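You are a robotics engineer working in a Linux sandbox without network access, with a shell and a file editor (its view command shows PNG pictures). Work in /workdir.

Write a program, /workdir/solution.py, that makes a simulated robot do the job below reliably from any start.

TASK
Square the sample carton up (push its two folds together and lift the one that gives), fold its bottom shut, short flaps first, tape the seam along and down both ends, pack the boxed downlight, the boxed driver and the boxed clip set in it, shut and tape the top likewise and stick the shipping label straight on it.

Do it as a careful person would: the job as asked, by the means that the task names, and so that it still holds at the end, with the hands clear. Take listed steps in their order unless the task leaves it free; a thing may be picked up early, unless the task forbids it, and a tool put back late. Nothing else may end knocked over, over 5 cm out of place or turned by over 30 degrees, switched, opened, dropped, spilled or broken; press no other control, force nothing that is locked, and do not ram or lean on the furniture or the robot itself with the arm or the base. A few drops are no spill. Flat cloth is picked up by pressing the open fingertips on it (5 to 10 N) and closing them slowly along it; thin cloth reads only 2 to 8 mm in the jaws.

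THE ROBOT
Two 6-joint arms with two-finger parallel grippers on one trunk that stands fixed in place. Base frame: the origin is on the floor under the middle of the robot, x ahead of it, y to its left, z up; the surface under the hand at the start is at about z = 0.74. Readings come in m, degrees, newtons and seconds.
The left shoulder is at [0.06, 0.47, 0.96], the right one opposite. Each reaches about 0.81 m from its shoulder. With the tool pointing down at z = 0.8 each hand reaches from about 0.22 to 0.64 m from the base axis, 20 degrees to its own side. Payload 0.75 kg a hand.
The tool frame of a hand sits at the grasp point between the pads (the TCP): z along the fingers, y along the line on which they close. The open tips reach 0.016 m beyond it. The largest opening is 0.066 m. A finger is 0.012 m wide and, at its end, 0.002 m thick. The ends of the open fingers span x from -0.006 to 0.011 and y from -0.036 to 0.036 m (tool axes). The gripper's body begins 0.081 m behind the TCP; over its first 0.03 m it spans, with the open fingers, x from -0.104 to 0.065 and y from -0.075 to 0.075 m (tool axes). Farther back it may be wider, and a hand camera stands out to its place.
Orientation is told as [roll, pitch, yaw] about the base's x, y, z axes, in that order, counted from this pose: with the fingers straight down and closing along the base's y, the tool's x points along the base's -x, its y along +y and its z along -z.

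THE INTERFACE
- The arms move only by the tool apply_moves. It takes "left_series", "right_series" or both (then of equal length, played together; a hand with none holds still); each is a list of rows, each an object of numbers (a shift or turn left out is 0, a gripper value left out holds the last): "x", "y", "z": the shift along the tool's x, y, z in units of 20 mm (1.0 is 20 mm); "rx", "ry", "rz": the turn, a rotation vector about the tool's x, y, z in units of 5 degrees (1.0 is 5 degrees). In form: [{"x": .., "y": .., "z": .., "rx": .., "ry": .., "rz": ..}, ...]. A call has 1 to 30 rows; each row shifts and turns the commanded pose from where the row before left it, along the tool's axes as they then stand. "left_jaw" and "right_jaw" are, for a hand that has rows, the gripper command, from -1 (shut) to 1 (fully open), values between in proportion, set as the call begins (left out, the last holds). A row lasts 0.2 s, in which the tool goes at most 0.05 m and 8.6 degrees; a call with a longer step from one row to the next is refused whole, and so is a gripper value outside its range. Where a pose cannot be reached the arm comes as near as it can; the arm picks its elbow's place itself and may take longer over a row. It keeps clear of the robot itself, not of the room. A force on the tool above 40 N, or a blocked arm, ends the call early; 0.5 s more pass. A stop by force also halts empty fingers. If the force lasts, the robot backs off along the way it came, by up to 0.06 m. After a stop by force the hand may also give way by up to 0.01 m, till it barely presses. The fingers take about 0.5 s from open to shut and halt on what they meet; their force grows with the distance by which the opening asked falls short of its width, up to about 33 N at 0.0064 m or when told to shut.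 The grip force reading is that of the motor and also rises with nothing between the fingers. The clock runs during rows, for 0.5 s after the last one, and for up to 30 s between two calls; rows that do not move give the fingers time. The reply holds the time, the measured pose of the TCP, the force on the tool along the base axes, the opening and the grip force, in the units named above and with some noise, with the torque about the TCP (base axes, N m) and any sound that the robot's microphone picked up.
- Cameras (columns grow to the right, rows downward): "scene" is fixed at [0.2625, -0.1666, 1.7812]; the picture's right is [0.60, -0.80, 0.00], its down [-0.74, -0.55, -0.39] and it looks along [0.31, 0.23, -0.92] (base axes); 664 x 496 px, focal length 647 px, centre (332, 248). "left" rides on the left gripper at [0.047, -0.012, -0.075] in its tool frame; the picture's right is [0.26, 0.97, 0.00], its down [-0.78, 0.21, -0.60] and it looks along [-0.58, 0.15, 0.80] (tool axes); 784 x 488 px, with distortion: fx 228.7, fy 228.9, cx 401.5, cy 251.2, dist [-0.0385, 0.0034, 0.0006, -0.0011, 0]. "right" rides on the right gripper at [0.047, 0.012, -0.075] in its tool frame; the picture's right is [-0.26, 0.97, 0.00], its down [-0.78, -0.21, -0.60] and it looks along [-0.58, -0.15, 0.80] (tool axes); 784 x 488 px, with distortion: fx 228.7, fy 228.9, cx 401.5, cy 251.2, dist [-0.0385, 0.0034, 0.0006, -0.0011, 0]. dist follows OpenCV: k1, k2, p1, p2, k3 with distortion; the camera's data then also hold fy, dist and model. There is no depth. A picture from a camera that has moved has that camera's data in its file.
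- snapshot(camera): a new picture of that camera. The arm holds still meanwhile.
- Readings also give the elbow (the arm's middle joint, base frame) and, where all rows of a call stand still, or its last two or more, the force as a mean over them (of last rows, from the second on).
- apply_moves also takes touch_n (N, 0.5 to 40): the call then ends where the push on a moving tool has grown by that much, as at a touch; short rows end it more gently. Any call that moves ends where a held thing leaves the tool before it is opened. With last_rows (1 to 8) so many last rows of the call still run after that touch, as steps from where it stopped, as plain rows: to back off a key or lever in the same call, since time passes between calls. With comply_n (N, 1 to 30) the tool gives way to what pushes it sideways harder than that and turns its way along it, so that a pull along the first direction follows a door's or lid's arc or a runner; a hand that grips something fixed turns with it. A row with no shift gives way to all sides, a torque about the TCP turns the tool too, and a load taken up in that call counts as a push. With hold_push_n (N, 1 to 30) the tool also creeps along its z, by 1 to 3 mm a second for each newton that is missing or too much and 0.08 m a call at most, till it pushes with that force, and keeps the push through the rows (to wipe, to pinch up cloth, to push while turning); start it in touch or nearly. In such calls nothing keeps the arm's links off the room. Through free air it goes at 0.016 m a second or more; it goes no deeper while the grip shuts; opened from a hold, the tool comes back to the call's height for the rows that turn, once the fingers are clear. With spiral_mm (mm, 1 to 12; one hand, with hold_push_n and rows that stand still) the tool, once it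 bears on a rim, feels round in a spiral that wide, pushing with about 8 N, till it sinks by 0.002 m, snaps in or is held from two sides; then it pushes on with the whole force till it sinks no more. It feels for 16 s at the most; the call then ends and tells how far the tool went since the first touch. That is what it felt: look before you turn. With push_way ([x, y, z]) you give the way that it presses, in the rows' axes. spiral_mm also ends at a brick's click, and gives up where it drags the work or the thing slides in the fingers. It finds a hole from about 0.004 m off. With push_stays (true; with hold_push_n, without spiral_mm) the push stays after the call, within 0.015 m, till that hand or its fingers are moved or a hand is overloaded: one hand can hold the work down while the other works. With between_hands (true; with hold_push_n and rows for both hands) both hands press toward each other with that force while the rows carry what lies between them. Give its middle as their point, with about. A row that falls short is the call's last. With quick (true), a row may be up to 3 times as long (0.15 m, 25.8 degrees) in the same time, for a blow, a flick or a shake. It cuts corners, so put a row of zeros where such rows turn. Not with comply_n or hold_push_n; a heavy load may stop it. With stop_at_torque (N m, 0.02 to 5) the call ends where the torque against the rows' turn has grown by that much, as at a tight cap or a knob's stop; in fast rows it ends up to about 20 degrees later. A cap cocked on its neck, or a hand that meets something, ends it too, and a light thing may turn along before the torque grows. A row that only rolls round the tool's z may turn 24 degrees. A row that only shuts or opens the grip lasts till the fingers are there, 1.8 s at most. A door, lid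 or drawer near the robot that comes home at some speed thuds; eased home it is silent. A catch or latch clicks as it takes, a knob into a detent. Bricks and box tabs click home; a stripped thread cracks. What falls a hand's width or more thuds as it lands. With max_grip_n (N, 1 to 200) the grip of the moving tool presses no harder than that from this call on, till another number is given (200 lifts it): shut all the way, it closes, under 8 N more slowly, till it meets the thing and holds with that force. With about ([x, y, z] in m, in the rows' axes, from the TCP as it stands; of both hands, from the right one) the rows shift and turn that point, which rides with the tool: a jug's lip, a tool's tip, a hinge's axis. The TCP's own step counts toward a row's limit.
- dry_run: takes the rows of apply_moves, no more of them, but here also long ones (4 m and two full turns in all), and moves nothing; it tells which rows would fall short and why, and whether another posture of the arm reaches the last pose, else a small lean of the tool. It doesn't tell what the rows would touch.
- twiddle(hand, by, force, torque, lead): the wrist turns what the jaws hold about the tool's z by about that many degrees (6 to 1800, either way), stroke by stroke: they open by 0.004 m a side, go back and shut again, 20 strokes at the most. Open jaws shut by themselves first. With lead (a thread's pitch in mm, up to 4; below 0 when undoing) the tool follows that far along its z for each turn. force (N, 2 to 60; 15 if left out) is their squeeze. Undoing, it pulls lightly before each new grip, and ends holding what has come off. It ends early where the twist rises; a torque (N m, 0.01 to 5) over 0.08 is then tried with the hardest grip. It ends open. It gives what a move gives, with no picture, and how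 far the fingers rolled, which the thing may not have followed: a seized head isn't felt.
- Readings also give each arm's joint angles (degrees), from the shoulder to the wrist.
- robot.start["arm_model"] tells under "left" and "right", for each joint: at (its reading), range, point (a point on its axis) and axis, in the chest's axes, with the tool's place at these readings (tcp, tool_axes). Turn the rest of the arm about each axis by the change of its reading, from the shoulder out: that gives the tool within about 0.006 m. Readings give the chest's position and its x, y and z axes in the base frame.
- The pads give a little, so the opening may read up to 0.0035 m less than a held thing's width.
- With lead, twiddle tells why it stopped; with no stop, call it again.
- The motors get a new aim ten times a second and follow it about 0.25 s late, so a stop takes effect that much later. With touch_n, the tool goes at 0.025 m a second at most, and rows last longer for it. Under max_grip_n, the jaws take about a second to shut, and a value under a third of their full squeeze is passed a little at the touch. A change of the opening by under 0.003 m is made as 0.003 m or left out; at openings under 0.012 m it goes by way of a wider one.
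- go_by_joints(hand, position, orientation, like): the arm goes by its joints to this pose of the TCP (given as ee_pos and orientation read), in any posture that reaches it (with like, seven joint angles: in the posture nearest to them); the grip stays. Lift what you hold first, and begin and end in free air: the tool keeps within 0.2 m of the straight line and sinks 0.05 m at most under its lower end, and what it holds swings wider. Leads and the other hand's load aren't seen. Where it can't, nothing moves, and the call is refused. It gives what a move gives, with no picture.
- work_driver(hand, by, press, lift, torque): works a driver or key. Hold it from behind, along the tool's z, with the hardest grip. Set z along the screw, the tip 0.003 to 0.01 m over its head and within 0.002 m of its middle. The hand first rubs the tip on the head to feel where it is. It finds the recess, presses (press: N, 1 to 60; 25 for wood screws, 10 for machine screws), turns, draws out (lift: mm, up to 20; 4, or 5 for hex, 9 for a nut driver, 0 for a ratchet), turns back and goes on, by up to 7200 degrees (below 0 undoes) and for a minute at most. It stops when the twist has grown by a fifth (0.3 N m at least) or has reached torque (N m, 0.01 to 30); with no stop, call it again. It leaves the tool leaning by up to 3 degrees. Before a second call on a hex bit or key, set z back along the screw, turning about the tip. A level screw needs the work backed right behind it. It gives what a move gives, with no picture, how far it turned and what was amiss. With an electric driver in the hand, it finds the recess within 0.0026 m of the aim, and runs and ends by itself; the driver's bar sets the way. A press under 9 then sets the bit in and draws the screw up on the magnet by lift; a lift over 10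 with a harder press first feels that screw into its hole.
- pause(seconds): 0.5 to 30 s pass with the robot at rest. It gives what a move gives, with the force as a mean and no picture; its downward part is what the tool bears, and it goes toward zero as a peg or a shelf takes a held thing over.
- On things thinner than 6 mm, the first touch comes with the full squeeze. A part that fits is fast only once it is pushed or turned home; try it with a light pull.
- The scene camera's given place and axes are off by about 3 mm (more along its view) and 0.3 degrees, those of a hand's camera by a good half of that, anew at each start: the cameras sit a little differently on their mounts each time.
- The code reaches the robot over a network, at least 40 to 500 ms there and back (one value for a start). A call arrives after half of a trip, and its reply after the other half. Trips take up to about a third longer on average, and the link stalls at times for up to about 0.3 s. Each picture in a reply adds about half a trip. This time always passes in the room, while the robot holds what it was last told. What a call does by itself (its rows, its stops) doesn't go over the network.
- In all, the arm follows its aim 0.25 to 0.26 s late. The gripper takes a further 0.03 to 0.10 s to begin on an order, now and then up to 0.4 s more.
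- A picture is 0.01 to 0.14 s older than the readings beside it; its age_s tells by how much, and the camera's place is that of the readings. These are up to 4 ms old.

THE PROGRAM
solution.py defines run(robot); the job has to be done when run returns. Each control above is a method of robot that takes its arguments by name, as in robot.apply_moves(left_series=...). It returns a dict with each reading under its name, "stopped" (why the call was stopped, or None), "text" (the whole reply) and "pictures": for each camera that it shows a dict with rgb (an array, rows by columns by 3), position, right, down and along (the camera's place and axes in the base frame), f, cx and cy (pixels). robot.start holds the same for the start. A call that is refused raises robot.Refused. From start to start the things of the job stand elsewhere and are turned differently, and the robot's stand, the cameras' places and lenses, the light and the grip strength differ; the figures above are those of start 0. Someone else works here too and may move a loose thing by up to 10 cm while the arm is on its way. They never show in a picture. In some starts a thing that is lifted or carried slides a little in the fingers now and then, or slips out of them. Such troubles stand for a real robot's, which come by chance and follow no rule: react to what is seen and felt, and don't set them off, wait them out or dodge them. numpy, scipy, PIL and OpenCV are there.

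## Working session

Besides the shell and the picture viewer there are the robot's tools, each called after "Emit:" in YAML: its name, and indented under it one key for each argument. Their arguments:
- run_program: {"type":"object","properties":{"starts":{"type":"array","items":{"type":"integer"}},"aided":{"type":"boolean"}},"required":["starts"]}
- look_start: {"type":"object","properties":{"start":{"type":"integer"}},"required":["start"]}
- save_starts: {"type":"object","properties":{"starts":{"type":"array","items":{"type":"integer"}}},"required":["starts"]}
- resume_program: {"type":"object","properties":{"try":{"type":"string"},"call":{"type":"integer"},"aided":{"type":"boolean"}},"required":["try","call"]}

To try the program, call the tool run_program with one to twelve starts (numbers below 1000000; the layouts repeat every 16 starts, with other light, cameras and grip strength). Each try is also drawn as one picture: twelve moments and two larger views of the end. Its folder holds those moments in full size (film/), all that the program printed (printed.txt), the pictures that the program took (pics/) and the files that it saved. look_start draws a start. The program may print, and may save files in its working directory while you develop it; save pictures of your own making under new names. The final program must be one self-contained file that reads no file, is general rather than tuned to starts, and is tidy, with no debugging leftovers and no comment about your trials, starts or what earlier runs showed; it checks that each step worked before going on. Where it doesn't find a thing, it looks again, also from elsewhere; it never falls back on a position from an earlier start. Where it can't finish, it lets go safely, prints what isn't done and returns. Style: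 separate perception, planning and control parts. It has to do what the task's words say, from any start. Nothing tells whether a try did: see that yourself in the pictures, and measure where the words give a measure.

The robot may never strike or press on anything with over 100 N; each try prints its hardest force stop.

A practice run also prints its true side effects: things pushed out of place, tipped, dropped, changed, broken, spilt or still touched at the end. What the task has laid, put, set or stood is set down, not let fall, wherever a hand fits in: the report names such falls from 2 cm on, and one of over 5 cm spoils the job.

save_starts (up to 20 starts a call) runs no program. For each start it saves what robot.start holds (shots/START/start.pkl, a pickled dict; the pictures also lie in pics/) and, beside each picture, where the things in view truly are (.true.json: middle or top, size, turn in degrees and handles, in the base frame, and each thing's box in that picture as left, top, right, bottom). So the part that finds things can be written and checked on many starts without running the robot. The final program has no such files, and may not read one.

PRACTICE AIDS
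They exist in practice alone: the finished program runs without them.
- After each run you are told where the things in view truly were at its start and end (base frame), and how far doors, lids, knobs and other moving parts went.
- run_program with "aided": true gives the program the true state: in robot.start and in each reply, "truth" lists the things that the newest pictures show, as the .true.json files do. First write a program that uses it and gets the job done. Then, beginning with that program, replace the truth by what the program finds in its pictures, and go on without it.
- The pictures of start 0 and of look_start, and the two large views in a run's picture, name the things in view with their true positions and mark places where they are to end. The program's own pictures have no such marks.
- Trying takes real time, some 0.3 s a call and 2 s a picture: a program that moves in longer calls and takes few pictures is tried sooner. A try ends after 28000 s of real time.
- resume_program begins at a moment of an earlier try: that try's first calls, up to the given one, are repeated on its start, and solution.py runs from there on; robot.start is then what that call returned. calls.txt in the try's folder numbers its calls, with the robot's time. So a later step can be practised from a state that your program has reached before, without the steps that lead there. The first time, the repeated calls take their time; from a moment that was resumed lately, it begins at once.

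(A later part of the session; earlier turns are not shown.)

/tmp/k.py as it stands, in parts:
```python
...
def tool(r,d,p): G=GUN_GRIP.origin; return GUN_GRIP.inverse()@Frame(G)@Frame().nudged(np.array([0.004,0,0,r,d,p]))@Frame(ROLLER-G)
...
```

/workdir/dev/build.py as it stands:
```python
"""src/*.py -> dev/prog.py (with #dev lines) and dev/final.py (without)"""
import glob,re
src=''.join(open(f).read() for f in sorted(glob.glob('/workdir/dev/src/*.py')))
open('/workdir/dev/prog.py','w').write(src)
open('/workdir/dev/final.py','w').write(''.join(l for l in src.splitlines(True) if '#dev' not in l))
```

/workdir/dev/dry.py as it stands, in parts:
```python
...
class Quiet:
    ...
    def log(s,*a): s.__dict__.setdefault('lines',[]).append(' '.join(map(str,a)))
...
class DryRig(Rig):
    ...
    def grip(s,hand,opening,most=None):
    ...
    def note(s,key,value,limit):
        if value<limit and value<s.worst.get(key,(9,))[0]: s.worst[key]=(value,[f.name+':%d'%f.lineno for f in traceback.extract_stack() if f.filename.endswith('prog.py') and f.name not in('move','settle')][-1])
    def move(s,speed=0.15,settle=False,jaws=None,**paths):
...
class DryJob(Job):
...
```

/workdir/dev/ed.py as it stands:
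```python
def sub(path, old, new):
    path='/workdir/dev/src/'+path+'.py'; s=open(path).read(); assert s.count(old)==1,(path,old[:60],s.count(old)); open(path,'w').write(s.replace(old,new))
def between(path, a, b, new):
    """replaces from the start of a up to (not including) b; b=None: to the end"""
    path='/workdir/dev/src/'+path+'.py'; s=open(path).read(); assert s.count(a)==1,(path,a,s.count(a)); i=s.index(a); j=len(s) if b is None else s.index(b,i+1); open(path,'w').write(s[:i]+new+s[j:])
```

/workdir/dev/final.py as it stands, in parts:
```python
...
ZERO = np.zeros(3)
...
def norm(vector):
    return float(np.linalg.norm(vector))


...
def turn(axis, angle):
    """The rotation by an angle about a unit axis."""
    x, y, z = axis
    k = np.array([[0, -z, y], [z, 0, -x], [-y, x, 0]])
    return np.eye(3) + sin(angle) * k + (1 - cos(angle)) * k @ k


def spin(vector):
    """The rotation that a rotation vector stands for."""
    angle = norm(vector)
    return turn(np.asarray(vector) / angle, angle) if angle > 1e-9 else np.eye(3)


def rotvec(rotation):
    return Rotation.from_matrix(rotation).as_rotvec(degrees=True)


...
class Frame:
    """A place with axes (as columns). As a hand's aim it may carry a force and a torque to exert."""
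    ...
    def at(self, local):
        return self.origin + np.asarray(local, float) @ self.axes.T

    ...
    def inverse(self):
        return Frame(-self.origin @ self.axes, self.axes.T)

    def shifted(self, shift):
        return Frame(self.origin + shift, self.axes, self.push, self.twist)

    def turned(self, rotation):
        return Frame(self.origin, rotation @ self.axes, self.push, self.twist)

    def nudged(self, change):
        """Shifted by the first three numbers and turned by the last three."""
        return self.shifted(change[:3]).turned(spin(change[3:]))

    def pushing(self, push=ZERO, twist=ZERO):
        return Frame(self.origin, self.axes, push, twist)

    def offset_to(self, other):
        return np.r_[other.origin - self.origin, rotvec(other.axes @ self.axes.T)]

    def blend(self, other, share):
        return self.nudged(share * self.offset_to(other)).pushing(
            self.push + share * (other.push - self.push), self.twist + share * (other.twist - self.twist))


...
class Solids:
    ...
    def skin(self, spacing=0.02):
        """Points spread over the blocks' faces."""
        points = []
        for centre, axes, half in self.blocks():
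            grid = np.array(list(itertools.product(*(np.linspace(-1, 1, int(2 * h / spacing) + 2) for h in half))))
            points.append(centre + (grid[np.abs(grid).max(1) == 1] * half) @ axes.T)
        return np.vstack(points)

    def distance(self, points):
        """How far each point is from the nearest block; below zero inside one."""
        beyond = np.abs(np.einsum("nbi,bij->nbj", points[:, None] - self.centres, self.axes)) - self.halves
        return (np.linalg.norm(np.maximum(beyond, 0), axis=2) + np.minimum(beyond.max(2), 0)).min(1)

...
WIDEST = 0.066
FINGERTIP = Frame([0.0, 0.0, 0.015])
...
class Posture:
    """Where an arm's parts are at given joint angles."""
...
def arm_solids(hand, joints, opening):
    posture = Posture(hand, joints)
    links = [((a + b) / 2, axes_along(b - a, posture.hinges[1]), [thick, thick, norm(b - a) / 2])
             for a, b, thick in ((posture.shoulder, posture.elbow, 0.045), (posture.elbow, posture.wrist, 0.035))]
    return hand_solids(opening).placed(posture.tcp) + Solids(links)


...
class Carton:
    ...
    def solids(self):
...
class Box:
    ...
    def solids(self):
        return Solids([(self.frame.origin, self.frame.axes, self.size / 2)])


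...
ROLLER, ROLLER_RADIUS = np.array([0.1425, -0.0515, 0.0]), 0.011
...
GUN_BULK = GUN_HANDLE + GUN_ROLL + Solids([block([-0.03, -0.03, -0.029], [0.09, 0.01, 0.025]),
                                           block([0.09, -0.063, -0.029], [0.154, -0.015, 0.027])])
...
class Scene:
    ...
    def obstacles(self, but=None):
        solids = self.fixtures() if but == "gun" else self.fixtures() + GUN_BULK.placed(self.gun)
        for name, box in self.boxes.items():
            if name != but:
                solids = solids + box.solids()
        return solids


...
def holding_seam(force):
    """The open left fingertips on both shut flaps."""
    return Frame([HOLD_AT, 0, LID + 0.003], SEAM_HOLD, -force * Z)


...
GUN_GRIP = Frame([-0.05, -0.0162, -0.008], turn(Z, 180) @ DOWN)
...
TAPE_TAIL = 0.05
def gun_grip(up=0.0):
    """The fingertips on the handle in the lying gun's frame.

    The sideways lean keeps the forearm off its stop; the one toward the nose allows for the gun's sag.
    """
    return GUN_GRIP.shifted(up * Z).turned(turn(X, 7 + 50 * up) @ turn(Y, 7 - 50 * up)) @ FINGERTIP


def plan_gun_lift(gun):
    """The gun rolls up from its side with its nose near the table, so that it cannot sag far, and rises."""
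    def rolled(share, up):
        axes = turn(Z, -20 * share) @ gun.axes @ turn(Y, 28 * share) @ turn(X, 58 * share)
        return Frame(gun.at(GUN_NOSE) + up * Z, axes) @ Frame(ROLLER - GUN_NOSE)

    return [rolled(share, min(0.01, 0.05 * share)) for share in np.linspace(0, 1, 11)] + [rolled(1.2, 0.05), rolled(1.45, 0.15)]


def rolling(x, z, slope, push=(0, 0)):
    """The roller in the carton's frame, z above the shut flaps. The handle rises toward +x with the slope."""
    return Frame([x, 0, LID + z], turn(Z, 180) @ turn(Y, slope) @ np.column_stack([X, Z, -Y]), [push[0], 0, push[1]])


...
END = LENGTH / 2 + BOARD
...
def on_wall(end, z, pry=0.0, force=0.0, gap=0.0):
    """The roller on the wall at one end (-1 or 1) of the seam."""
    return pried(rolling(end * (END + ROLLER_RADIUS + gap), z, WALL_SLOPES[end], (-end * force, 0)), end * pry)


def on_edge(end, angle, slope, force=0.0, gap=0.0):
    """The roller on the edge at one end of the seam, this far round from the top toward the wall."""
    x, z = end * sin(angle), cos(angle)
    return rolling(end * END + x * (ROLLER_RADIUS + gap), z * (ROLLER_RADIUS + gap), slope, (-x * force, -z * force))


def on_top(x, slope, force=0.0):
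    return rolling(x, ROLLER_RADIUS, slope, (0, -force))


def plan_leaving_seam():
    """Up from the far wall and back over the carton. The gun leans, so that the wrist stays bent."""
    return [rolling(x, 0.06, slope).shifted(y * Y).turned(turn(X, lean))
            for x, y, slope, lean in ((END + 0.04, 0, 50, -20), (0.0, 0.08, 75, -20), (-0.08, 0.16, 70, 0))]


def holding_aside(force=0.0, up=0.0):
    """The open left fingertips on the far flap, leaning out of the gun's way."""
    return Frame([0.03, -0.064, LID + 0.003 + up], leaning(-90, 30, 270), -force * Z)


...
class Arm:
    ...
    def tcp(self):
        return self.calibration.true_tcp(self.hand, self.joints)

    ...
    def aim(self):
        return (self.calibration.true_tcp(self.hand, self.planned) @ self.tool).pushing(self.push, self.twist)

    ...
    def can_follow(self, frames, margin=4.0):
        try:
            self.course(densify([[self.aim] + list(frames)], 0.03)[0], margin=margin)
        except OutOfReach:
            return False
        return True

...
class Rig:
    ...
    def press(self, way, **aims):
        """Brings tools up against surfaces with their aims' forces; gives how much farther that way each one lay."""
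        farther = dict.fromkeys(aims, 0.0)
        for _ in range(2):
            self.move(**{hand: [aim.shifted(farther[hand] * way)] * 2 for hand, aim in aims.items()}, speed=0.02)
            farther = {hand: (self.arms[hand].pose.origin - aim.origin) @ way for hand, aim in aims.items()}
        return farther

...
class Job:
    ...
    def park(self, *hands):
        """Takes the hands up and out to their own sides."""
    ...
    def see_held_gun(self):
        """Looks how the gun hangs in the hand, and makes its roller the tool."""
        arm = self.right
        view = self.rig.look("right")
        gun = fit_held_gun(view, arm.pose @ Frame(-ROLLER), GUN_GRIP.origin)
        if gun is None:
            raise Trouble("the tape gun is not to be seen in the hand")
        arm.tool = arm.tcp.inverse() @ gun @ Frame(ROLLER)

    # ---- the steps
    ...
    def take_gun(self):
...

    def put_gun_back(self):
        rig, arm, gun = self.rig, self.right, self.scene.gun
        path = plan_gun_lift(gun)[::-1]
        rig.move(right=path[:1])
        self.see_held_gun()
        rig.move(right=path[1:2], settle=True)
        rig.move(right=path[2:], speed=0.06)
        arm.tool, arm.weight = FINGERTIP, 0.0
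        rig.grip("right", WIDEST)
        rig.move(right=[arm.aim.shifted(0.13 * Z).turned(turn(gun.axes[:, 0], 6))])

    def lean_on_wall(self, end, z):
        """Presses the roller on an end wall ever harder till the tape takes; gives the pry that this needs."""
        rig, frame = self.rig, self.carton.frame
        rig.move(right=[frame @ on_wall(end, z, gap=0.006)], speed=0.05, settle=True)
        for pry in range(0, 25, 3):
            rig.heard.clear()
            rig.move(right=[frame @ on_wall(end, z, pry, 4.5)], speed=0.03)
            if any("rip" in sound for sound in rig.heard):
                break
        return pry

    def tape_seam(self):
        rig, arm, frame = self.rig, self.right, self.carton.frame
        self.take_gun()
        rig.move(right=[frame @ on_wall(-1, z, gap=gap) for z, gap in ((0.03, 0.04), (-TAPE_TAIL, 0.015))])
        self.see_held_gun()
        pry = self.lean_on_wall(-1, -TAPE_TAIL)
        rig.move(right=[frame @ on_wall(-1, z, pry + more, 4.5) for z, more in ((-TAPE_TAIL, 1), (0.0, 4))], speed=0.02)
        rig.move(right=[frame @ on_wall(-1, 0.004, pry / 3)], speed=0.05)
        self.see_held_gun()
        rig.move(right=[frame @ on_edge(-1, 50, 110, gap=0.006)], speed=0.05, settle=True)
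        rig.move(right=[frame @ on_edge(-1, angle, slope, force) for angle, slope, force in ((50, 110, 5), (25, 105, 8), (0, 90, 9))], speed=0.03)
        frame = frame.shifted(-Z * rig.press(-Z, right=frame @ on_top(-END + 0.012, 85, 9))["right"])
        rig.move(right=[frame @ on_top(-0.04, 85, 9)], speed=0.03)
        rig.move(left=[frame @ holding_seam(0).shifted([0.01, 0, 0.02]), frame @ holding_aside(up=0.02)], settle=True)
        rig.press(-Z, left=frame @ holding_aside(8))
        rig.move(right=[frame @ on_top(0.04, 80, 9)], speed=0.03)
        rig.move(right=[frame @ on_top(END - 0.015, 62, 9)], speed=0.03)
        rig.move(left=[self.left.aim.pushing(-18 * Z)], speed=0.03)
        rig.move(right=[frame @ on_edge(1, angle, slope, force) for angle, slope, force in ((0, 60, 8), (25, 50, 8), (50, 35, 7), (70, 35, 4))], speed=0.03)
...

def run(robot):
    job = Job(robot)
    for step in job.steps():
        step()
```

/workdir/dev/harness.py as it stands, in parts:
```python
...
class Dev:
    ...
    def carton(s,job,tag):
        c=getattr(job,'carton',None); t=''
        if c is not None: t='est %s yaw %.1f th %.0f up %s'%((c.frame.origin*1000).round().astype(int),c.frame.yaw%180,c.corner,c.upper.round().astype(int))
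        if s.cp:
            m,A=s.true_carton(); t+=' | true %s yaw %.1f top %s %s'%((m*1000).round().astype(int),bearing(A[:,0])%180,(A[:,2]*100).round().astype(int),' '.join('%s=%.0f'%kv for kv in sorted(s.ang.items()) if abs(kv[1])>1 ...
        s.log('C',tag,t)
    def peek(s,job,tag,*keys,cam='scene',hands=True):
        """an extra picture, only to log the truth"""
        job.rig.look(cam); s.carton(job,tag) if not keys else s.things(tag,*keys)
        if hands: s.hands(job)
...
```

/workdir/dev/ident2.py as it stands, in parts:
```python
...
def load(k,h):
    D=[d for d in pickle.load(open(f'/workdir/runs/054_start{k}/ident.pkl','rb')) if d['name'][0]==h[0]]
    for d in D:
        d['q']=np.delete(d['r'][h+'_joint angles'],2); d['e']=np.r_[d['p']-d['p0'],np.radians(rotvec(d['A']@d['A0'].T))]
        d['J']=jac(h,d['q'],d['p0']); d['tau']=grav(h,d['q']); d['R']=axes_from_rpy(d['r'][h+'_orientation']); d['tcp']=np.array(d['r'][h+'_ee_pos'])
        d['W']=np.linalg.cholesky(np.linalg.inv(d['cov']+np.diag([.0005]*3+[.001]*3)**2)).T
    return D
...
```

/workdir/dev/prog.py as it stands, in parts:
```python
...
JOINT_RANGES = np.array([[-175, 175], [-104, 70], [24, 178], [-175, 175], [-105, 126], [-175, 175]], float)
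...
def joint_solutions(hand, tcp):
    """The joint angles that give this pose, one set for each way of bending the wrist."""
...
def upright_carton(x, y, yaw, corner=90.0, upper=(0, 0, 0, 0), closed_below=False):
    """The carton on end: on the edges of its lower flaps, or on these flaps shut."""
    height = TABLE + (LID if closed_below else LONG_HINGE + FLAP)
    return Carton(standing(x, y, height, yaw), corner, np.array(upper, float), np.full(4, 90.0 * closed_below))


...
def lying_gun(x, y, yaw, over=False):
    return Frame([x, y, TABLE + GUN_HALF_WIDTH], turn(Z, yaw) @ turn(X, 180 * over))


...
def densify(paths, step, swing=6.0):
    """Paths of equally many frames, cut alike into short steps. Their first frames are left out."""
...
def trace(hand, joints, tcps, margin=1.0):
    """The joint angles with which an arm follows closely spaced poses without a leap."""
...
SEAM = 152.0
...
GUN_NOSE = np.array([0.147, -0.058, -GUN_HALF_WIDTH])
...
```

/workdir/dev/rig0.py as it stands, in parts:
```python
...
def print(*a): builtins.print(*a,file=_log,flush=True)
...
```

```bash
cd /workdir && sed -n '/^def fit_held_gun/,$p' dev/src/30_perception.py; cat dev/dry.py | head -90; cat dev/dry_more.py
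```

```text
def fit_held_gun(view, gun, grip):
    """How the gun hangs in the jaws, which let it turn about the grip and slide a little; or None.

    The rim of the hub, right before the hand's camera, gives the first guess where it is in view.
    """
    def frame(numbers):
        return gun @ Frame(grip) @ Frame().nudged(numbers) @ Frame(-grip)

    def rim_misses(numbers):
        eye, ways = frame(numbers).local(view.frame.origin), view.rays(rim) @ frame(numbers).axes
        spots = eye + ways * (math.copysign(TAPE_HALF, eye[2]) - eye[2]) / ways[:, 2:]
        return np.r_[(np.hypot(*(spots[:, :2] - ROLL).T) - HUB_RADIUS) / 0.001, numbers / spread]

    def refined(guess):
        return fit_outline([view], [GLOSSY_RED, HUB, HUB, TAPE], lambda numbers: gun_parts(frame(numbers)),
                           guess, spread, (30, 30, 16, 8, 7))

    view.clear[:] = 1
    spread = np.array([0.005, 0.001, 0.004, 4, 6, 5])
    blobs = cv2.findContours((view.layer(HUB)[0] > 0.5).astype(np.uint8), cv2.RETR_EXTERNAL, cv2.CHAIN_APPROX_NONE)[0]
    rim = max((blob[:, 0] for blob in blobs if blob[:, 0, 1].min() < 3), key=len, default=np.zeros((0, 2)))
    rim = rim[rim.min(1) > 3][::6]
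    fits = [refined(np.zeros(6))]
    if len(rim) > 15:
        fits.append(refined(least_squares(rim_misses, np.zeros(6), x_scale=spread, loss="soft_l1").x))
    if max(fit.share for fit in fits) < 0.65:
        fits += [refined([out, 0, 0, 0, droop, pry])
                 for out, droop, pry in itertools.product((0.0, 0.012), (0, 10), (-16, -8, 0, 8, 16))]
    fit = max(fits, key=lambda fit: fit.merit)
    DEV.fit, DEV.guesses = fit, [np.r_[f.numbers, f.matched] for f in sorted(fits, key=lambda f: -f.merit)[:3]]  #dev
    return frame(fit.numbers) if fit.share > 0.45 else None
"""Runs the job with a perfect robot and expected states: checks reach, joint limits and clearance on the 16 layouts."""
import sys; sys.path.insert(0,'/workdir/dev')
from prog import *
import prog,json,glob,pickle,cmodel,traceback,time
np.set_printoptions(suppress=True,linewidth=220,precision=2)
class Quiet:
    def __getattr__(s,n): return lambda *a,**k:None
    def log(s,*a): s.__dict__.setdefault('lines',[]).append(' '.join(map(str,a)))
def layout(k):
    T=json.load(open('/workdir/dev/layouts.json'))[str(k)]; c=T['sample carton']; yaw=c['yaw']+180
    flat=np.r_[np.array(c['centre'][:2])-level(yaw)[:2]*0.085,yaw]
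    g=T['red tape gun']; l=T['shipping label']; f=T['leaflet']; front={0:.28,12:.28,6:.23,15:.23}.get(k,.18)+0.008
    return flat,Scene(front,{7:.4,6:.45}.get(k,.5),standing(*f['centre'][:2],TABLE,f['yaw']+90)@Frame([-0.092,0,0]),standing(*l['centre'],l['yaw']+90),lying_gun(*g['centre'][:2],g['yaw']),{n:lying_box(BOX_SIZES[n],*T['boxed '+n]['centre'][:2],T['boxed '+n]['yaw']) for n in BOX_SIZES})
SHUT=hand_solids(0.0).skin(0.015)
class DryRig(Rig):
    def __init__(s):
        s.calibration=Calibration(); s.heard=[]; s.at_rest=True; s.time=0; r={}
        for h in HANDS:
            t=Posture(h,PARKED).tcp; r.update({h+'_ee_pos':t.origin,h+'_orientation':Rotation.from_matrix(t.axes@DOWN).as_euler('xyz',degrees=True),h+'_joint angles':np.insert(PARKED,2,0),h+'_opening':WIDEST,h+'_wrist_force':ZERO,h+'_ft_torque':ZERO})
        s.arms={h:Arm(h,s.calibration,r) for h in HANDS}; s.left,s.right=s.arms.values(); s.worst={}; s.holding={}
    def call(s,name,**k):
        for a in s.arms.values():
            a.joints=a.planned
            if a.hand+'_jaw' in k: a.opening=(k[a.hand+'_jaw']+1)/2*WIDEST
        s.time+=k.get('seconds',0.5)+0.2*len(k.get('left_series',k.get('right_series',[])))
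        return {'stopped':None}
    def grip(s,hand,opening,most=None):
        a=s.arms[hand]; a.opening=opening; s.holding.pop(hand,None)
        if opening<0.01:
            tip=(a.tcp@FINGERTIP).origin[None]; sc=s.job.scene
            for n,b in sc.boxes.items():
                if b.solids().distance(tip)[0]<0.003: a.opening=b.size[1]; s.holding[hand]=n
            if GUN_HANDLE.placed(sc.gun).distance(tip)[0]<0.012: a.opening=0.019; s.holding[hand]='gun'
            if hand not in s.holding and a.opening==0: a.opening=0.002
        return a.opening
    def look(s,c): return None
    def note(s,key,value,limit):
        if value<limit and value<s.worst.get(key,(9,))[0]: s.worst[key]=(value,[f.name+':%d'%f.lineno for f in traceback.extract_stack() if f.filename.endswith('prog.py') and f.name not in('move','settle')][-1])
    def move(s,speed=0.15,settle=False,jaws=None,**paths):
        arms=[s.arms[h] for h in paths]; dense=densify([[a.aim]+list(paths[a.hand]) for a in arms],0.02); sc=s.job.scene
        C={a.hand:a.course(f) for a,f in zip(arms,dense)}
        for i in range(len(dense[0])):
            q={h:C[h][i] if h in C else s.arms[h].planned for h in HANDS}; op={h:(jaws or {}).get(h,s.arms[h].opening) for h in HANDS}
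            sk={h:Posture(h,q[h]).tcp.at(OPEN_HAND if op[h]>0.03 else SHUT) for h in HANDS}
            for h in C:
                s.note(h[0]+' joint',joint_margin(q[h])/1000,0.004); s.note(h[0]+' sing',abs(q[h][4])/1000,0.006)
                body=sk[h][(OPEN_HAND if op[h]>0.03 else SHUT)[:,2]<-0.025]; s.note(h[0]+' table',body[:,2].min()-TABLE,0.008)
                s.note(h[0]+' fixt',sc.fixtures().distance(body).min(),0.012)
                tip=(Posture(h,q[h]).tcp@FINGERTIP).origin[None]
                for n,S in [('gun',GUN_BULK.placed(sc.gun))]+[(n,b.solids()) for n,b in sc.boxes.items()]:
                    if s.holding.get(h)!=n and n not in s.holding.values() and not (op[h]>0.03 and S.distance(tip)[0]<0.05): s.note(h[0]+' '+n,S.distance(sk[h]).min(),0.006)
                if s.watch_carton: s.note(h[0]+' carton',s.job.carton.solids().distance(body).min(),0.004)
            s.held(q,sk,op)
            if norm(sk['left'][0]-sk['right'][0])<0.45: s.note('hands',arm_solids('left',q['left'],op['left']).distance(sk['right']).min(),0.015)
        Rig.move(s,speed,False,jaws,**paths)
class DryJob(Job):
    def __init__(s,k):
        s.rig=DryRig(); s.rig.job=s; s.rig.watch_carton=False; s.left,s.right=s.rig.left,s.rig.right; s.flat,s.scene=layout(k); s.carton=flat_carton(*s.flat); s.extra_init()
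    def extra_init(s): pass
    def learn_arms(s): pass
    def see_flat_carton(s): return np.r_[s.carton.frame.origin[:2],s.carton.frame.yaw]
    def see_carton(s,make,guesses,*a,**k): s.carton=make(*guesses[0])
    def see_lying_carton(s,corners): g=s.carton.ground; s.carton=lying_carton(*g.origin[:2],g.yaw+90,28 if s.carton.corner<10 else 90)
    def see_box(s,name,*a,**k): return s.scene.boxes[name]
    def transfer(s,hand,name,grip,spot): s.notes.append('%s:%s'%(hand[0],name[:3])); Job.transfer(s,hand,name,grip,spot)
    def approach(s,*a,**k):
        s.rig.watch_carton=True; Job.approach(s,*a,**k); s.rig.watch_carton=False
exec(open('/workdir/dev/dry_more.py').read())
if __name__=='__main__':
    only=sys.argv[2].split(',') if len(sys.argv)>2 else None
    for k in (range(16) if len(sys.argv)<2 or sys.argv[1]=='all' else map(int,sys.argv[1].split(','))):
        prog.DEV=Quiet(); job=DryJob(k); job.notes=[]; out=''; t0=time.time()
        for step in job.steps():
            job.rig.worst={}; prog.DEV.lines=[]
            try: step()
            except Trouble as e: out+='\n    FAIL %s: %s %s %s'%(step.__name__,e,[f.name+':%d'%f.lineno for f in traceback.extract_tb(e.__traceback__)][1:4],prog.DEV.lines[-2:]); break
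            finally:
                if job.rig.worst and (only is None or step.__name__ in only): out+='\n    '+step.__name__+': '+', '.join('%s %.0f (%s)'%(n,v*1000,w) for n,(v,w) in job.rig.worst.items())
        print(k,'work',job.work*1000,' '.join(job.notes),'%.0fs/%.0fs'%(job.rig.time,time.time()-t0),out)
import os
GUN_SKIN=GUN_BULK.skin(0.015); HANG=eval(os.environ.get('HANG','[(-6,13,0),(-3,22,7),(-3,26,-7)]'))
def see_held_gun(s):
    r,d,p=HANG[min(s.pries,2)]; G=GUN_GRIP.origin
    s.right.tool=GUN_GRIP.inverse()@Frame(G)@Frame().nudged(np.array([0.004*s.pries,0,0,r,d,p]))@Frame(ROLLER-G)
def see_gun(s): s.pries=0; return s.scene.gun
def lean_on_wall(s,end,z):
    s.pries+=1; s.rig.move(right=[s.carton.frame@on_wall(end,z,gap=0.006),s.carton.frame@on_wall(end,z,14,4.5)]); return 14
DryJob.see_held_gun,DryJob.see_gun,DryJob.lean_on_wall=see_held_gun,see_gun,lean_on_wall
def held(s,q,sk,op):
    if s.holding.get('right')=='gun' and s.right.weight:
        sc=s.job.scene; P=(Posture('right',q['right']).tcp@s.right.tool@Frame(-ROLLER)).at(GUN_SKIN)
        s.note('G fixt',sc.obstacles(but='gun').distance(P).min(),0.012); s.note('G left',arm_solids('left',q['left'],op['left']).distance(P).min(),0.015)
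        if norm(P.mean(0)[:2]-s.job.carton.frame.origin[:2])>0.36 or 1: s.note('r carton',s.job.carton.solids().distance(sk['right']).min(),0.01)
DryRig.held=held
```

```bash
cd /workdir && cat > /tmp/e.py <<'EOF'
from ed import *
between('47_plan_tape','def on_edge(','def plan_leaving_seam','''def on_top(x, force=0.0, gap=0.0, slope=80.0):
    """The roller on the seam. At this slope it lies right under the grip, so the push does not pry."""
    return rolling(x, ROLLER_RADIUS + gap, slope, (0, -force))


''')
sub('47_plan_tape','def plan_gun_lift(gun):','''def gun_as_tool(roller, most=(10, 6, 30)):
    """The tool for a roller that stands so to the TCP. The wrist can make good only so much of each turn."""
    hang = np.clip(rotvec(GUN_GRIP.axes @ roller.axes), np.negative(most), most)
    return Frame(roller.origin, GUN_GRIP.axes.T @ spin(hang))


def plan_laying_gun(gun, tool, share):
    """The fingertips' path that lays the gun back, with a share of its slip in the jaws made good."""
    slip = Frame().offset_to(GUN_GRIP @ tool @ Frame(GUN_GRIP.origin - ROLLER)) - np.r_[GUN_GRIP.origin, ZERO]
    lying = FINGERTIP @ gun_grip().inverse() @ Frame(GUN_GRIP.origin).nudged(share * slip * [1, 1, 0, 0, 0, 1])
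    lying, path = lying @ Frame(ROLLER - GUN_GRIP.origin), plan_gun_lift(gun.shifted(0.002 * Z))[::-1]
    return [roller @ tool.blend(lying, done).inverse() @ FINGERTIP
            for roller, done in zip(path, np.r_[0, 0, np.linspace(0, 1, len(path) - 2)])]


def plan_gun_lift(gun):''')
sub('60_job','''        arm.tool = arm.tcp.inverse() @ gun @ Frame(ROLLER)
        DEV.log("   in hand", Frame().offset_to(GUN_GRIP @ arm.tool @ Frame(GUN_GRIP.origin - ROLLER).shifted(0) ) * [1e3, 1e3, 1e3, 1, 1, 1] - np.r_[GUN_GRIP.origin * 1e3, 0, 0, 0], DEV.fit.matched, DEV.fit.expected)  #dev''',
'''        arm.tool = gun_as_tool(arm.tcp.inverse() @ gun @ Frame(ROLLER))
        DEV.log("   in hand", Frame().offset_to(GUN_GRIP @ arm.tcp.inverse() @ gun @ Frame(GUN_GRIP.origin)) * [1e3, 1e3, 1e3, 1, 1, 1] - np.r_[GUN_GRIP.origin * 1e3, 0, 0, 0], DEV.fit.matched, DEV.fit.expected)  #dev''')
between('60_job','    def put_gun_back(self):','def run(robot)','''    def put_gun_back(self):
        rig, arm, gun = self.rig, self.right, self.scene.gun
        rig.move(right=plan_gun_lift(gun)[-1:])
        self.see_held_gun()
        DEV.gun(self, "back")  #dev
        paths = [plan_laying_gun(gun, arm.tool, share) for share in (1.0, 0.7, 0.4, 0.0)]
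        arm.tool = FINGERTIP
        path = next((path for path in paths if arm.can_follow(path, 2.0)), paths[-1])
        DEV.log("   share", paths.index(path))  #dev
        rig.move(right=path[:2], settle=True)
        rig.move(right=path[2:], speed=0.06)
        DEV.peek(self, "down", "gun")  #dev
        arm.weight = 0.0
        rig.move(right=[arm.aim] * 2)
        rig.grip("right", WIDEST)
        rig.move(right=[arm.aim.shifted(0.13 * Z).turned(turn(gun.axes[:, 0], 6))])
        DEV.peek(self, "laid", "gun", hands=False)  #dev

    def tape_wall(self, end, start, stop):
        """Presses the roller on an end wall ever harder till the tape takes, and runs it along the wall."""
        rig, frame = self.rig, self.carton.frame
        self.see_held_gun()
        rig.move(right=[frame @ on_wall(end, start, gap=0.006)], speed=0.05, settle=True)
        DEV.gun(self, "ready")  #dev
        for pry in range(0, 25, 3):
            rig.heard.clear()
            rig.move(right=[frame @ on_wall(end, start, pry, 4.5)], speed=0.03)
            DEV.gun(self, "pry %d" % pry)  #dev
            if any("rip" in sound for sound in rig.heard):
                break
        rig.move(right=[frame @ on_wall(end, z, pry + more, 4.5) for z, more in ((start, 1), (stop, 3))], speed=0.02)
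        DEV.gun(self, "along")  #dev
        rig.move(right=[frame @ on_wall(end, stop, pry / 3, gap=0.01)], speed=0.05)
        self.see_held_gun()
        DEV.gun(self, "eased")  #dev

    def tape_top(self):
        """Runs the roller along the seam. The left hand gives way to it once the tape holds the flaps."""
        rig, arm, frame = self.rig, self.right, self.carton.frame
        rig.move(right=[frame @ on_top(-END - 0.012, gap=0.012, slope=95), frame @ on_top(0.004 - END, gap=0.012)], speed=0.08)
        self.see_held_gun()
        rig.move(right=[frame @ on_top(0.004 - END, gap=0.008)], speed=0.05, settle=True)
        DEV.gun(self, "over top")  #dev
        seam = frame.shifted(-Z * rig.press(-Z, right=frame @ on_top(0.004 - END, 9))["right"])
        DEV.gun(self, "on top")  #dev
        rig.move(right=[seam @ on_top(-0.04, 9)], speed=0.03)
        DEV.gun(self, "third")  #dev
        rig.move(left=[frame @ holding_seam(0).shifted([0.01, 0, 0.02]), frame @ holding_aside(up=0.02)], settle=True)
        DEV.peek(self, "left off", hands=False)  #dev
        rig.press(-Z, left=frame @ holding_aside(8))
        rig.move(right=[seam @ on_top(END - 0.04, 9)], speed=0.03)
        height = arm.aim.origin[2]
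        self.see_held_gun()
        DEV.gun(self, "near end")  #dev
        seam = seam.shifted(Z * (arm.aim.origin[2] - height))
        rig.move(right=[seam @ on_top(END - 0.002, 9)], speed=0.03)
        DEV.gun(self, "end")  #dev
        rig.move(right=[frame @ on_top(END - 0.002, gap=0.01)], speed=0.05)

    def tape_seam(self):
        """Tapes the shut flaps that the left hand holds: up one end, along the seam and down the other end."""
        rig, frame = self.rig, self.carton.frame
        self.take_gun()
        rig.move(right=[frame @ on_wall(-1, z, gap=gap) for z, gap in ((0.03, 0.04), (-TAPE_TAIL, 0.015))])
        self.tape_wall(-1, -TAPE_TAIL, 0.002)
        self.tape_top()
        rig.move(left=[self.left.aim.pushing(-18 * Z)], speed=0.03)
        rig.move(right=[frame @ on_wall(1, z, gap=gap) for z, gap in ((0.018, 0.0), (0.0, 0.01))], speed=0.08)
        self.tape_wall(1, -0.003, -TAPE_TAIL)
        away = [frame @ roller for roller in plan_leaving_seam()]
        rig.move(right=away[:1], speed=0.08)
        DEV.gun(self, "away")  #dev
        rig.move(left=[frame @ holding_aside(up=up) for up in (0.0, 0.06)])
        self.park("left")
        rig.move(right=away[1:])
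        self.put_gun_back()
        self.park("right")


''')
EOF
./py /tmp/e.py && python3 dev/build.py && cat > dev/dry_more.py <<'EOF'
import os
GUN_SKIN=GUN_BULK.skin(0.015); HANG=eval(os.environ.get('HANG','[(-6,1,0),(0,9,5),(0,12,-20)]'))
def see_held_gun(s):
    r,d,p=HANG[min(s.pries,2)]; G=GUN_GRIP.origin
    s.right.tool=gun_as_tool(GUN_GRIP.inverse()@Frame(G)@Frame().nudged(np.array([0.007*s.pries,0,0,r,d,p]))@Frame(ROLLER-G))
def see_gun(s): s.pries=0; return s.scene.gun
def tape_wall(s,end,a,b):
    F=s.carton.frame; s.see_held_gun(); s.rig.move(right=[F@on_wall(end,a,gap=0.006),F@on_wall(end,a,14,4.5),F@on_wall(end,b,17,4.5),F@on_wall(end,b,5,gap=0.01)]); s.pries+=1; s.see_held_gun()
DryJob.see_held_gun,DryJob.see_gun,DryJob.tape_wall=see_held_gun,see_gun,tape_wall
def held(s,q,sk,op):
    if s.holding.get('right')=='gun' and s.right.weight and s.right.tool is not FINGERTIP:
        sc=s.job.scene; P=(Posture('right',q['right']).tcp@s.right.tool@Frame(-ROLLER)).at(GUN_SKIN)
        s.note('G fixt',sc.obstacles(but='gun').distance(P).min(),0.012); s.note('G left',arm_solids('left',q['left'],op['left']).distance(P).min(),0.015)
        if norm(P.mean(0)[:2]-s.job.carton.frame.origin[:2])>0.36 or 1: s.note('r carton',s.job.carton.solids().distance(sk['right']).min(),0.01)
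DryRig.held=held
EOF
time ./py dev/dry.py all tape_seam
```

```text
0 work [418. -40.] l:dow l:dri l:cli 440s/10s 
    tape_seam: G left 10 (tape_top:2038), r joint 2 (put_gun_back:2001)
1 work [385. -40.] l:dri l:cli 422s/9s 
    tape_seam: G left 10 (tape_top:2038), r joint 2 (put_gun_back:2001)
2 work [385. -40.] l:dow l:cli r:dri l:dri 463s/9s 
    tape_seam: r joint 2 (put_gun_back:2001), G left 10 (tape_top:2038)
3 work [385. -40.] l:dri 410s/7s 
    tape_seam: r joint 2 (put_gun_back:2001), G left 10 (tape_top:2038)
4 work [385. -40.] l:dri 407s/6s 
    tape_seam: r joint 3 (put_gun_back:2001), G left 10 (tape_top:2038)
5 work [385. -20.] l:dow 408s/8s 
    tape_seam: G left 10 (tape_top:2038)
6 work [385. -40.] l:dri l:cli 355s/7s 
    FAIL tape_seam: the right arm's joints cannot follow at [ 0.47 -0.51  0.94]: [ -32.   38.   94. -113. -104.  -11.] ['tape_seam:2053', 'take_gun:1988', 'move:41'] []
    tape_seam: r joint 1 (take_gun:1984)
7 work [385. -40.] l:dow l:dri l:cli 364s/7s 
    FAIL tape_seam: no posture of the right arm suits the path from [ 0.33 -0.61  0.88] ['tape_seam:2053', 'take_gun:1980', 'posture_for:1494'] ["   posture [ -34.    6.  118. -171.  -67.  -52.] the right arm's joints cannot follow at [ 0.33 -0.62  0.81]: [ -31.   16.  122. -175.  -52.  -48.]"]
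8 work [385. -40.] l:dri 410s/9s 
    tape_seam: G left 10 (tape_top:2038), r joint 3 (put_gun_back:2001)
9 work [385. -40.] l:dow l:cli 423s/8s 
    tape_seam: r joint 2 (put_gun_back:2001), G left 10 (tape_top:2038)
10 work [385. -40.] l:dow l:dri 345s/6s 
    FAIL tape_seam: no posture of the right arm suits the path from [ 0.48 -0.51  0.88] ['tape_seam:2053', 'take_gun:1980', 'posture_for:1494'] ["   posture [ -11.   25.   89. -170.  -75.  -44.] the right arm's joints cannot follow at [ 0.48 -0.52  0.81]: [  -8.   32.   93. -175.  -64.  -41.]"]
11 work [385. -40.] l:cli 406s/9s 
    tape_seam: G left 10 (tape_top:2038)
12 work [418. -40.] l:dri l:dow 436s/10s 
    tape_seam: G left 10 (tape_top:2038), r joint 2 (put_gun_back:2001)
13 work [385. -40.] l:dri l:cli 427s/9s 
    tape_seam: r joint 2 (put_gun_back:2001), G left 10 (tape_top:2038)
14 work [385. -40.] l:dow l:dri 429s/9s 
    tape_seam: G left 10 (tape_top:2038), r joint 3 (put_gun_back:2001)
15 work [385. -40.] l:dri l:cli 421s/8s 
    tape_seam: G left 10 (tape_top:2038), r joint 3 (put_gun_back:2001)
real	2m10.263s
user	2m0.533s
sys	0m7.067s
```

```bash
cd /workdir && sed -n 1,60p dev/src/20_shapes.py; cat dev/src/40_planning.py; python3 - <<'EOF'
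import json
L=json.load(open('/workdir/dev/layouts.json'))
for k,T in L.items(): g=T['red tape gun']; l=T['shipping label']; print(k,g['centre'][:2],g['yaw'],'|',l['centre'][:2],l['yaw'])
EOF
```

```text
# ======================================================================================
# The robot's shape
# ======================================================================================

HANDS = ("left", "right")
SIDE = {"left": 1.0, "right": -1.0}
DOWN = np.diag([-1.0, 1.0, -1.0])
UPPER_ARM, FOREARM, WRIST_TO_TCP = np.array([0.0595, 0.0, 0.3]), 0.3, 0.2
JOINT_RANGES = np.array([[-175, 175], [-104, 70], [24, 178], [-175, 175], [-105, 126], [-175, 175]], float)
WIDEST = 0.066
FINGERTIP = Frame([0.0, 0.0, 0.015])


def leaning(toward, lean, yaw=0.0):
    """The axes of a hand that points down, is turned by the yaw, and leans its body toward a bearing."""
    return turn(level(toward + 90), lean) @ turn(Z, yaw) @ DOWN


def shoulder(hand):
    return np.array([0.06, 0.47 * SIDE[hand], 0.96])


class Posture:
    """Where an arm's parts are at given joint angles."""

    def __init__(self, hand, joints):
        s = SIDE[hand]
        waist = turn(Z, -s * joints[0])
        forearm = waist @ turn(Y, joints[1] + joints[2])
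        rolled = forearm @ turn(Z, -s * joints[3])
        axes = rolled @ turn(Y, joints[4]) @ turn(Z, -s * joints[5])
        self.shoulder = shoulder(hand)
        self.elbow = self.shoulder + waist @ turn(Y, joints[1]) @ UPPER_ARM
        self.wrist = self.elbow + FOREARM * forearm[:, 2]
        self.tcp = Frame(self.wrist + WRIST_TO_TCP * axes[:, 2], axes)
        self.hinges = np.array([-s * Z, waist[:, 1], waist[:, 1], -s * forearm[:, 2], rolled[:, 1], -s * axes[:, 2]])

    def jacobian(self, point):
        """How a point of the hand shifts and turns for a radian of each joint."""
        pivots = np.array([self.shoulder] * 2 + [self.elbow] + [self.wrist] * 3)
        return np.vstack([np.cross(self.hinges, point - pivots).T, self.hinges.T])


def joint_solutions(hand, tcp):
    """The joint angles that give this pose, one set for each way of bending the wrist."""
    s, upper = SIDE[hand], norm(UPPER_ARM)
    wrist = tcp.at([0, 0, -WRIST_TO_TCP]) - shoulder(hand)
    span = norm(wrist)
    if not 0.05 < span < upper + FOREARM:
        return []
    crook = math.degrees(math.atan2(UPPER_ARM[0], UPPER_ARM[2]))
    lift = math.degrees(math.atan2(norm(wrist[:2]), wrist[2])
                        - math.acos((upper ** 2 + span ** 2 - FOREARM ** 2) / (2 * upper * span))) - crook
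    bend = 180 + crook - math.degrees(math.acos((upper ** 2 + FOREARM ** 2 - span ** 2) / (2 * upper * FOREARM)))
    m = (turn(Z, bearing(wrist)) @ turn(Y, lift + bend)).T @ tcp.axes
    nod, roll, last = math.degrees(math.acos(np.clip(m[2, 2], -1, 1))), bearing(m[:, 2]), bearing([-m[2, 0], m[2, 1]])
    return [np.array([-s * bearing(wrist), lift, bend, wrap(flip - s * roll), sign * nod, wrap(flip - s * last)])
            for flip, sign in ((0, 1), (180, -1))]


# ======================================================================================
# Planning: paths and postures
# ======================================================================================

PARKED = np.array([-7.0, -21.0, 100.0, 0.0, 101.0, -7.0])
CAMERA_PLACE = np.array([0.047, 0.0, -0.075])


def densify(paths, step, swing=6.0):
    """Paths of equally many frames, cut alike into short steps. Their first frames are left out."""
    dense = [[] for _ in paths]
    for legs in zip(*(zip(path, path[1:]) for path in paths)):
        count = 1
        for a, b in legs:
            offset = a.offset_to(b)
            count = max(count, math.ceil(max(norm(offset[:3]) / step, norm(offset[3:]) / swing,
                                             norm(b.push - a.push) / 3, norm(b.twist - a.twist) / 0.2) - 1e-6))
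        for frames, (a, b) in zip(dense, legs):
            frames += [a.blend(b, k / count) for k in range(1, count + 1)]
    return dense


def trace(hand, joints, tcps, margin=1.0):
    """The joint angles with which an arm follows closely spaced poses without a leap."""
    course = []
    for tcp in tcps:
        steps = [wrap(solution - joints) for solution in joint_solutions(hand, tcp)]
        if not steps:
            raise OutOfReach(f"the {hand} arm is too short to reach {np.round(tcp.origin, 2)}")
        step = min(steps, key=norm)
        joints = joints + step
        if joint_margin(joints) < margin or np.abs(step).max() > 60:
            raise OutOfReach(f"the {hand} arm's joints cannot follow at {np.round(tcp.origin, 2)}: {joints.round()}")
        course.append(joints)
    return course


def peering(eye, target, side):
    """The fingertip's frame with which the hand's camera, standing out to one side, sees the target."""
    axes = axes_along(np.asarray(target) - eye, level(side)) @ turn(Y, 12)
    return Frame(eye - axes @ CAMERA_PLACE, axes) @ FINGERTIP


def calibration_tour(hand, target):
    """Poses that look at the target from many sides and with many turns of the wrist."""
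    s = SIDE[hand]
    y = max(s * target[1], -0.06)
    stops = [(0.30, 0.42, 1.08, 30), (0.44, 0.34, 1.05, 75), (0.44, 0.12, 1.10, 110), (0.28, 0.10, 1.09, 60),
             (0.22, 0.26, 1.06, 0), (0.34, 0.13, 1.08, -30), (0.48, 0.30, 1.09, -75), (0.30, 0.18, 1.12, -130),
             (0.40, 0.44, 1.08, -110)]
    return [peering(np.array([x, s * (y + aside), z]), target, 180 + s * roll) for x, aside, z, roll in stops]
0 [0.499, -0.357] 5.0 | [0.71, -0.204] -90.0
1 [0.451, -0.434] -6.0 | [0.686, -0.228] -74.0
2 [0.399, -0.457] 5.0 | [0.61, -0.304] -90.0
3 [0.399, -0.457] 5.0 | [0.61, -0.304] -90.0
4 [0.456, -0.438] 6.0 | [0.584, -0.246] -89.0
5 [0.399, -0.307] 5.0 | [0.61, -0.154] -90.0
6 [0.449, -0.507] 5.0 | [0.66, -0.354] -90.0
7 [0.374, -0.59] 13.0 | [0.67, -0.392] -99.0
8 [0.489, -0.484] -8.0 | [0.628, -0.265] -97.0
9 [0.399, -0.457] 5.0 | [0.61, -0.304] -90.0
10 [0.516, -0.476] 30.0 | [0.635, -0.247] -100.0
11 [0.428, -0.428] -16.0 | [0.66, -0.255] -91.0
12 [0.54, -0.461] -9.0 | [0.713, -0.28] -70.0
13 [0.482, -0.422] 10.0 | [0.723, -0.276] -102.0
14 [0.371, -0.417] 6.0 | [0.68, -0.275] -115.0
15 [0.443, -0.366] 8.0 | [0.705, -0.274] -112.0
```

```bash
cd /workdir && cat > /tmp/g.py <<'EOF'
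from prog import *
import json,itertools
np.set_printoptions(suppress=True,linewidth=220,precision=0)
L=json.load(open('/workdir/dev/layouts.json'))
guns=[(*T['red tape gun']['centre'][:2],T['red tape gun']['yaw']) for T in L.values()]
def grip(lean,up=0): return GUN_GRIP.shifted(up*Z).turned(turn(X,lean+50*up)@turn(Y,7-50*up))
def lift(gun,yaw,pitch,roll,last):
    def rolled(share,up):
        axes=turn(Z,yaw*share)@gun.axes@turn(Y,pitch*share)@turn(X,roll*share)
        return Frame(gun.at(GUN_NOSE)+up*Z,axes)@Frame(ROLLER-GUN_NOSE)
    return [rolled(s,min(0.01,0.05*s)) for s in np.linspace(0,1,6)]+[rolled(1.2,0.05),rolled(*last)]
C=upright_carton(0.385,-0.04,SEAM).frame
def margin(g,lean,yaw,pitch=28,roll=58,last=(1.45,0.15)):
    gun=lying_gun(*g); tool=grip(lean).inverse()@Frame(ROLLER)
    path=[gun@grip(lean,u) for u in (0.13,0.06)]+[r@tool.inverse() for r in lift(gun,yaw,pitch,roll,last)+[C@on_wall(-1,0.03,gap=.04),C@on_wall(-1,-.05,gap=.01)]]
    S=joint_solutions('right',path[0])
    if not S: return -99,0,0
    try: q=np.array(trace('right',S[1],densify([path],0.03)[0],-50))
    except OutOfReach as e: return -98,0,0
    M=np.minimum(q-JOINT_RANGES[:,0],JOINT_RANGES[:,1]-q); i,j=np.unravel_index(M.argmin(),M.shape)
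    return M.min(),j,100*i//len(q)
if __name__=='__main__':
    for p in [(7,-20),(10,-20),(13,-20),(10,-35),(10,-5),(10,-20,28,58,(1.3,0.12)),(10,-20,35,58,(1.3,0.12)),(10,-20,28,58,(1.6,0.12))]:
        print(p,' '.join('%d(q%d@%d)'%margin(g,*p) for g in guns))
EOF
./py /tmp/g.py
```

```text
(7, -20) 4(q3@9) 6(q3@9) 2(q4@58) 2(q4@58) 3(q3@9) 8(q3@9) 0(q4@54) -16(q4@55) 4(q3@9) 2(q4@58) -18(q4@46) 9(q3@9) 4(q3@9) 2(q3@9) 4(q4@61) 5(q3@9)
(10, -20) 8(q3@9) 10(q3@9) 2(q4@58) 2(q4@58) 5(q4@57) 13(q3@9) 0(q4@54) -16(q4@53) 8(q3@9) 2(q4@58) -18(q4@46) 14(q3@9) 7(q3@9) 5(q4@54) 4(q4@61) 9(q3@9)
(13, -20) 12(q3@9) 12(q4@57) 2(q4@58) 2(q4@58) 5(q4@57) 16(q4@57) 0(q4@54) -16(q4@53) 11(q4@53) 2(q4@58) -17(q4@46) 17(q4@57) 11(q3@9) 5(q4@54) 4(q4@59) 10(q4@57)
(10, -35) 8(q3@9) 10(q3@9) 7(q3@9) 7(q3@9) 7(q3@9) 13(q3@9) 4(q3@9) -1(q3@8) 8(q3@9) 7(q3@9) 0(q3@9) 14(q3@9) 7(q3@9) 5(q3@9) 10(q3@9) 9(q3@9)
(10, -5) -4(q4@55) -5(q4@60) -16(q4@59) -16(q4@59) -13(q4@58) 0(q4@60) -20(q4@55) -36(q4@54) -7(q4@56) -16(q4@59) -98(q0@0) 0(q4@59) -3(q4@55) -14(q4@55) -14(q4@59) -8(q4@60)
(10, -20, 28, 58, (1.3, 0.12)) 8(q3@9) 10(q3@9) 1(q4@59) 1(q4@59) 5(q4@59) 13(q3@9) -1(q4@58) -17(q4@54) 8(q3@9) 1(q4@59) -18(q4@45) 14(q3@9) 7(q3@9) 4(q4@59) 4(q4@59) 9(q3@9)
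(10, -20, 35, 58, (1.3, 0.12)) 8(q3@9) 10(q3@9) 0(q4@59) 0(q4@59) 3(q4@58) 13(q3@9) -2(q4@55) -18(q4@54) 8(q3@9) 0(q4@59) -24(q4@41) 14(q3@9) 7(q3@9) 2(q4@51) 3(q4@60) 9(q3@9)
(10, -20, 28, 58, (1.6, 0.12)) 8(q3@9) 10(q3@9) 3(q4@57) 3(q4@57) 6(q4@54) 13(q3@9) 0(q4@50) -14(q4@48) 8(q3@8) 3(q4@57) -18(q4@45) 14(q3@9) 7(q3@9) 5(q4@51) 4(q4@60) 9(q3@9)
```

```bash
cd /workdir && cat > /tmp/g2.py <<'EOF'
import sys; sys.path.insert(0,'/tmp')
from g import *
rng=np.random.default_rng(0)
G=guns+[(x+rng.uniform(-.07,.07),y+rng.uniform(-.07,.07),a+rng.uniform(-8,8)) for x,y,a in guns*2]
opts=list(itertools.product((7,10,13,16),(-20,-35,-50,-65)))
for g in G:
    R=[(min(margin(g,*p)[0],6),p) for p in opts]; b=max(R,key=lambda r:r[0]); print('%.2f %.2f %.0f:'%g,'%.0f'%b[0],b[1],'' if b[0]>5 else margin(g,*b[1])[1:],end=' | ')
EOF
./py /tmp/g2.py
```

```text
0.50 -0.36 5: 6 (10, -20)  | 0.45 -0.43 -6: 6 (7, -20)  | 0.40 -0.46 5: 6 (10, -35)  | 0.40 -0.46 5: 6 (10, -35)  | 0.46 -0.44 6: 6 (10, -35)  | 0.40 -0.31 5: 6 (7, -20)  | 0.45 -0.51 5: 6 (13, -35)  | 0.37 -0.59 13: 3 (16, -50) (np.int64(3), np.int64(8)) | 0.49 -0.48 -8: 6 (10, -20)  | 0.40 -0.46 5: 6 (10, -35)  | 0.52 -0.48 30: 3 (16, -50) (np.int64(3), np.int64(8)) | 0.43 -0.43 -16: 6 (7, -20)  | 0.54 -0.46 -9: 6 (10, -20)  | 0.48 -0.42 10: 6 (13, -35)  | 0.37 -0.42 6: 6 (7, -35)  | 0.44 -0.37 8: 6 (10, -20)  | 0.52 -0.39 -2: 6 (10, -20)  | 0.38 -0.39 1: 6 (7, -20)  | 0.41 -0.42 6: 6 (10, -35)  | 0.46 -0.41 -3: 6 (7, -20)  | 0.51 -0.50 10: 6 (16, -35)  | 0.35 -0.26 6: 6 (7, -20)  | 0.42 -0.52 -3: 6 (10, -35)  | 0.32 -0.57 15: 2 (16, -50) (np.int64(3), np.int64(8)) | 0.51 -0.50 -0: 6 (13, -35)  | 0.47 -0.43 7: 6 (10, -35)  | 0.54 -0.49 24: 4 (16, -50) (np.int64(3), np.int64(8)) | 0.46 -0.42 -19: 6 (7, -20)  | 0.54 -0.41 -2: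 6 (10, -20)  | 0.46 -0.41 7: 6 (10, -20)  | 0.38 -0.44 4: 6 (10, -35)  | 0.50 -0.40 10: 6 (10, -20)  | 0.44 -0.31 10: 6 (7, -20)  | 0.41 -0.38 -13: 6 (7, -20)  | 0.38 -0.51 4: 6 (13, -35)  | 0.44 -0.49 -2: 6 (10, -35)  | 0.44 -0.48 -1: 6 (10, -35)  | 0.41 -0.34 8: 6 (7, -20)  | 0.41 -0.45 3: 6 (10, -35)  | 0.32 -0.57 20: -0 (16, -50) (np.int64(3), np.int64(8)) | 0.48 -0.42 -8: 6 (7, -20)  | 0.39 -0.44 13: 6 (10, -35)  | 0.58 -0.48 34: 2 (16, -65) (np.int64(3), np.int64(8)) | 0.43 -0.42 -11: 6 (7, -20)  | 0.53 -0.43 -6: 6 (10, -20)  | 0.54 -0.48 14: 6 (16, -35)  | 0.43 -0.35 -2: 6 (7, -20)  | 0.49 -0.30 15: 6 (10, -20)  | 
```

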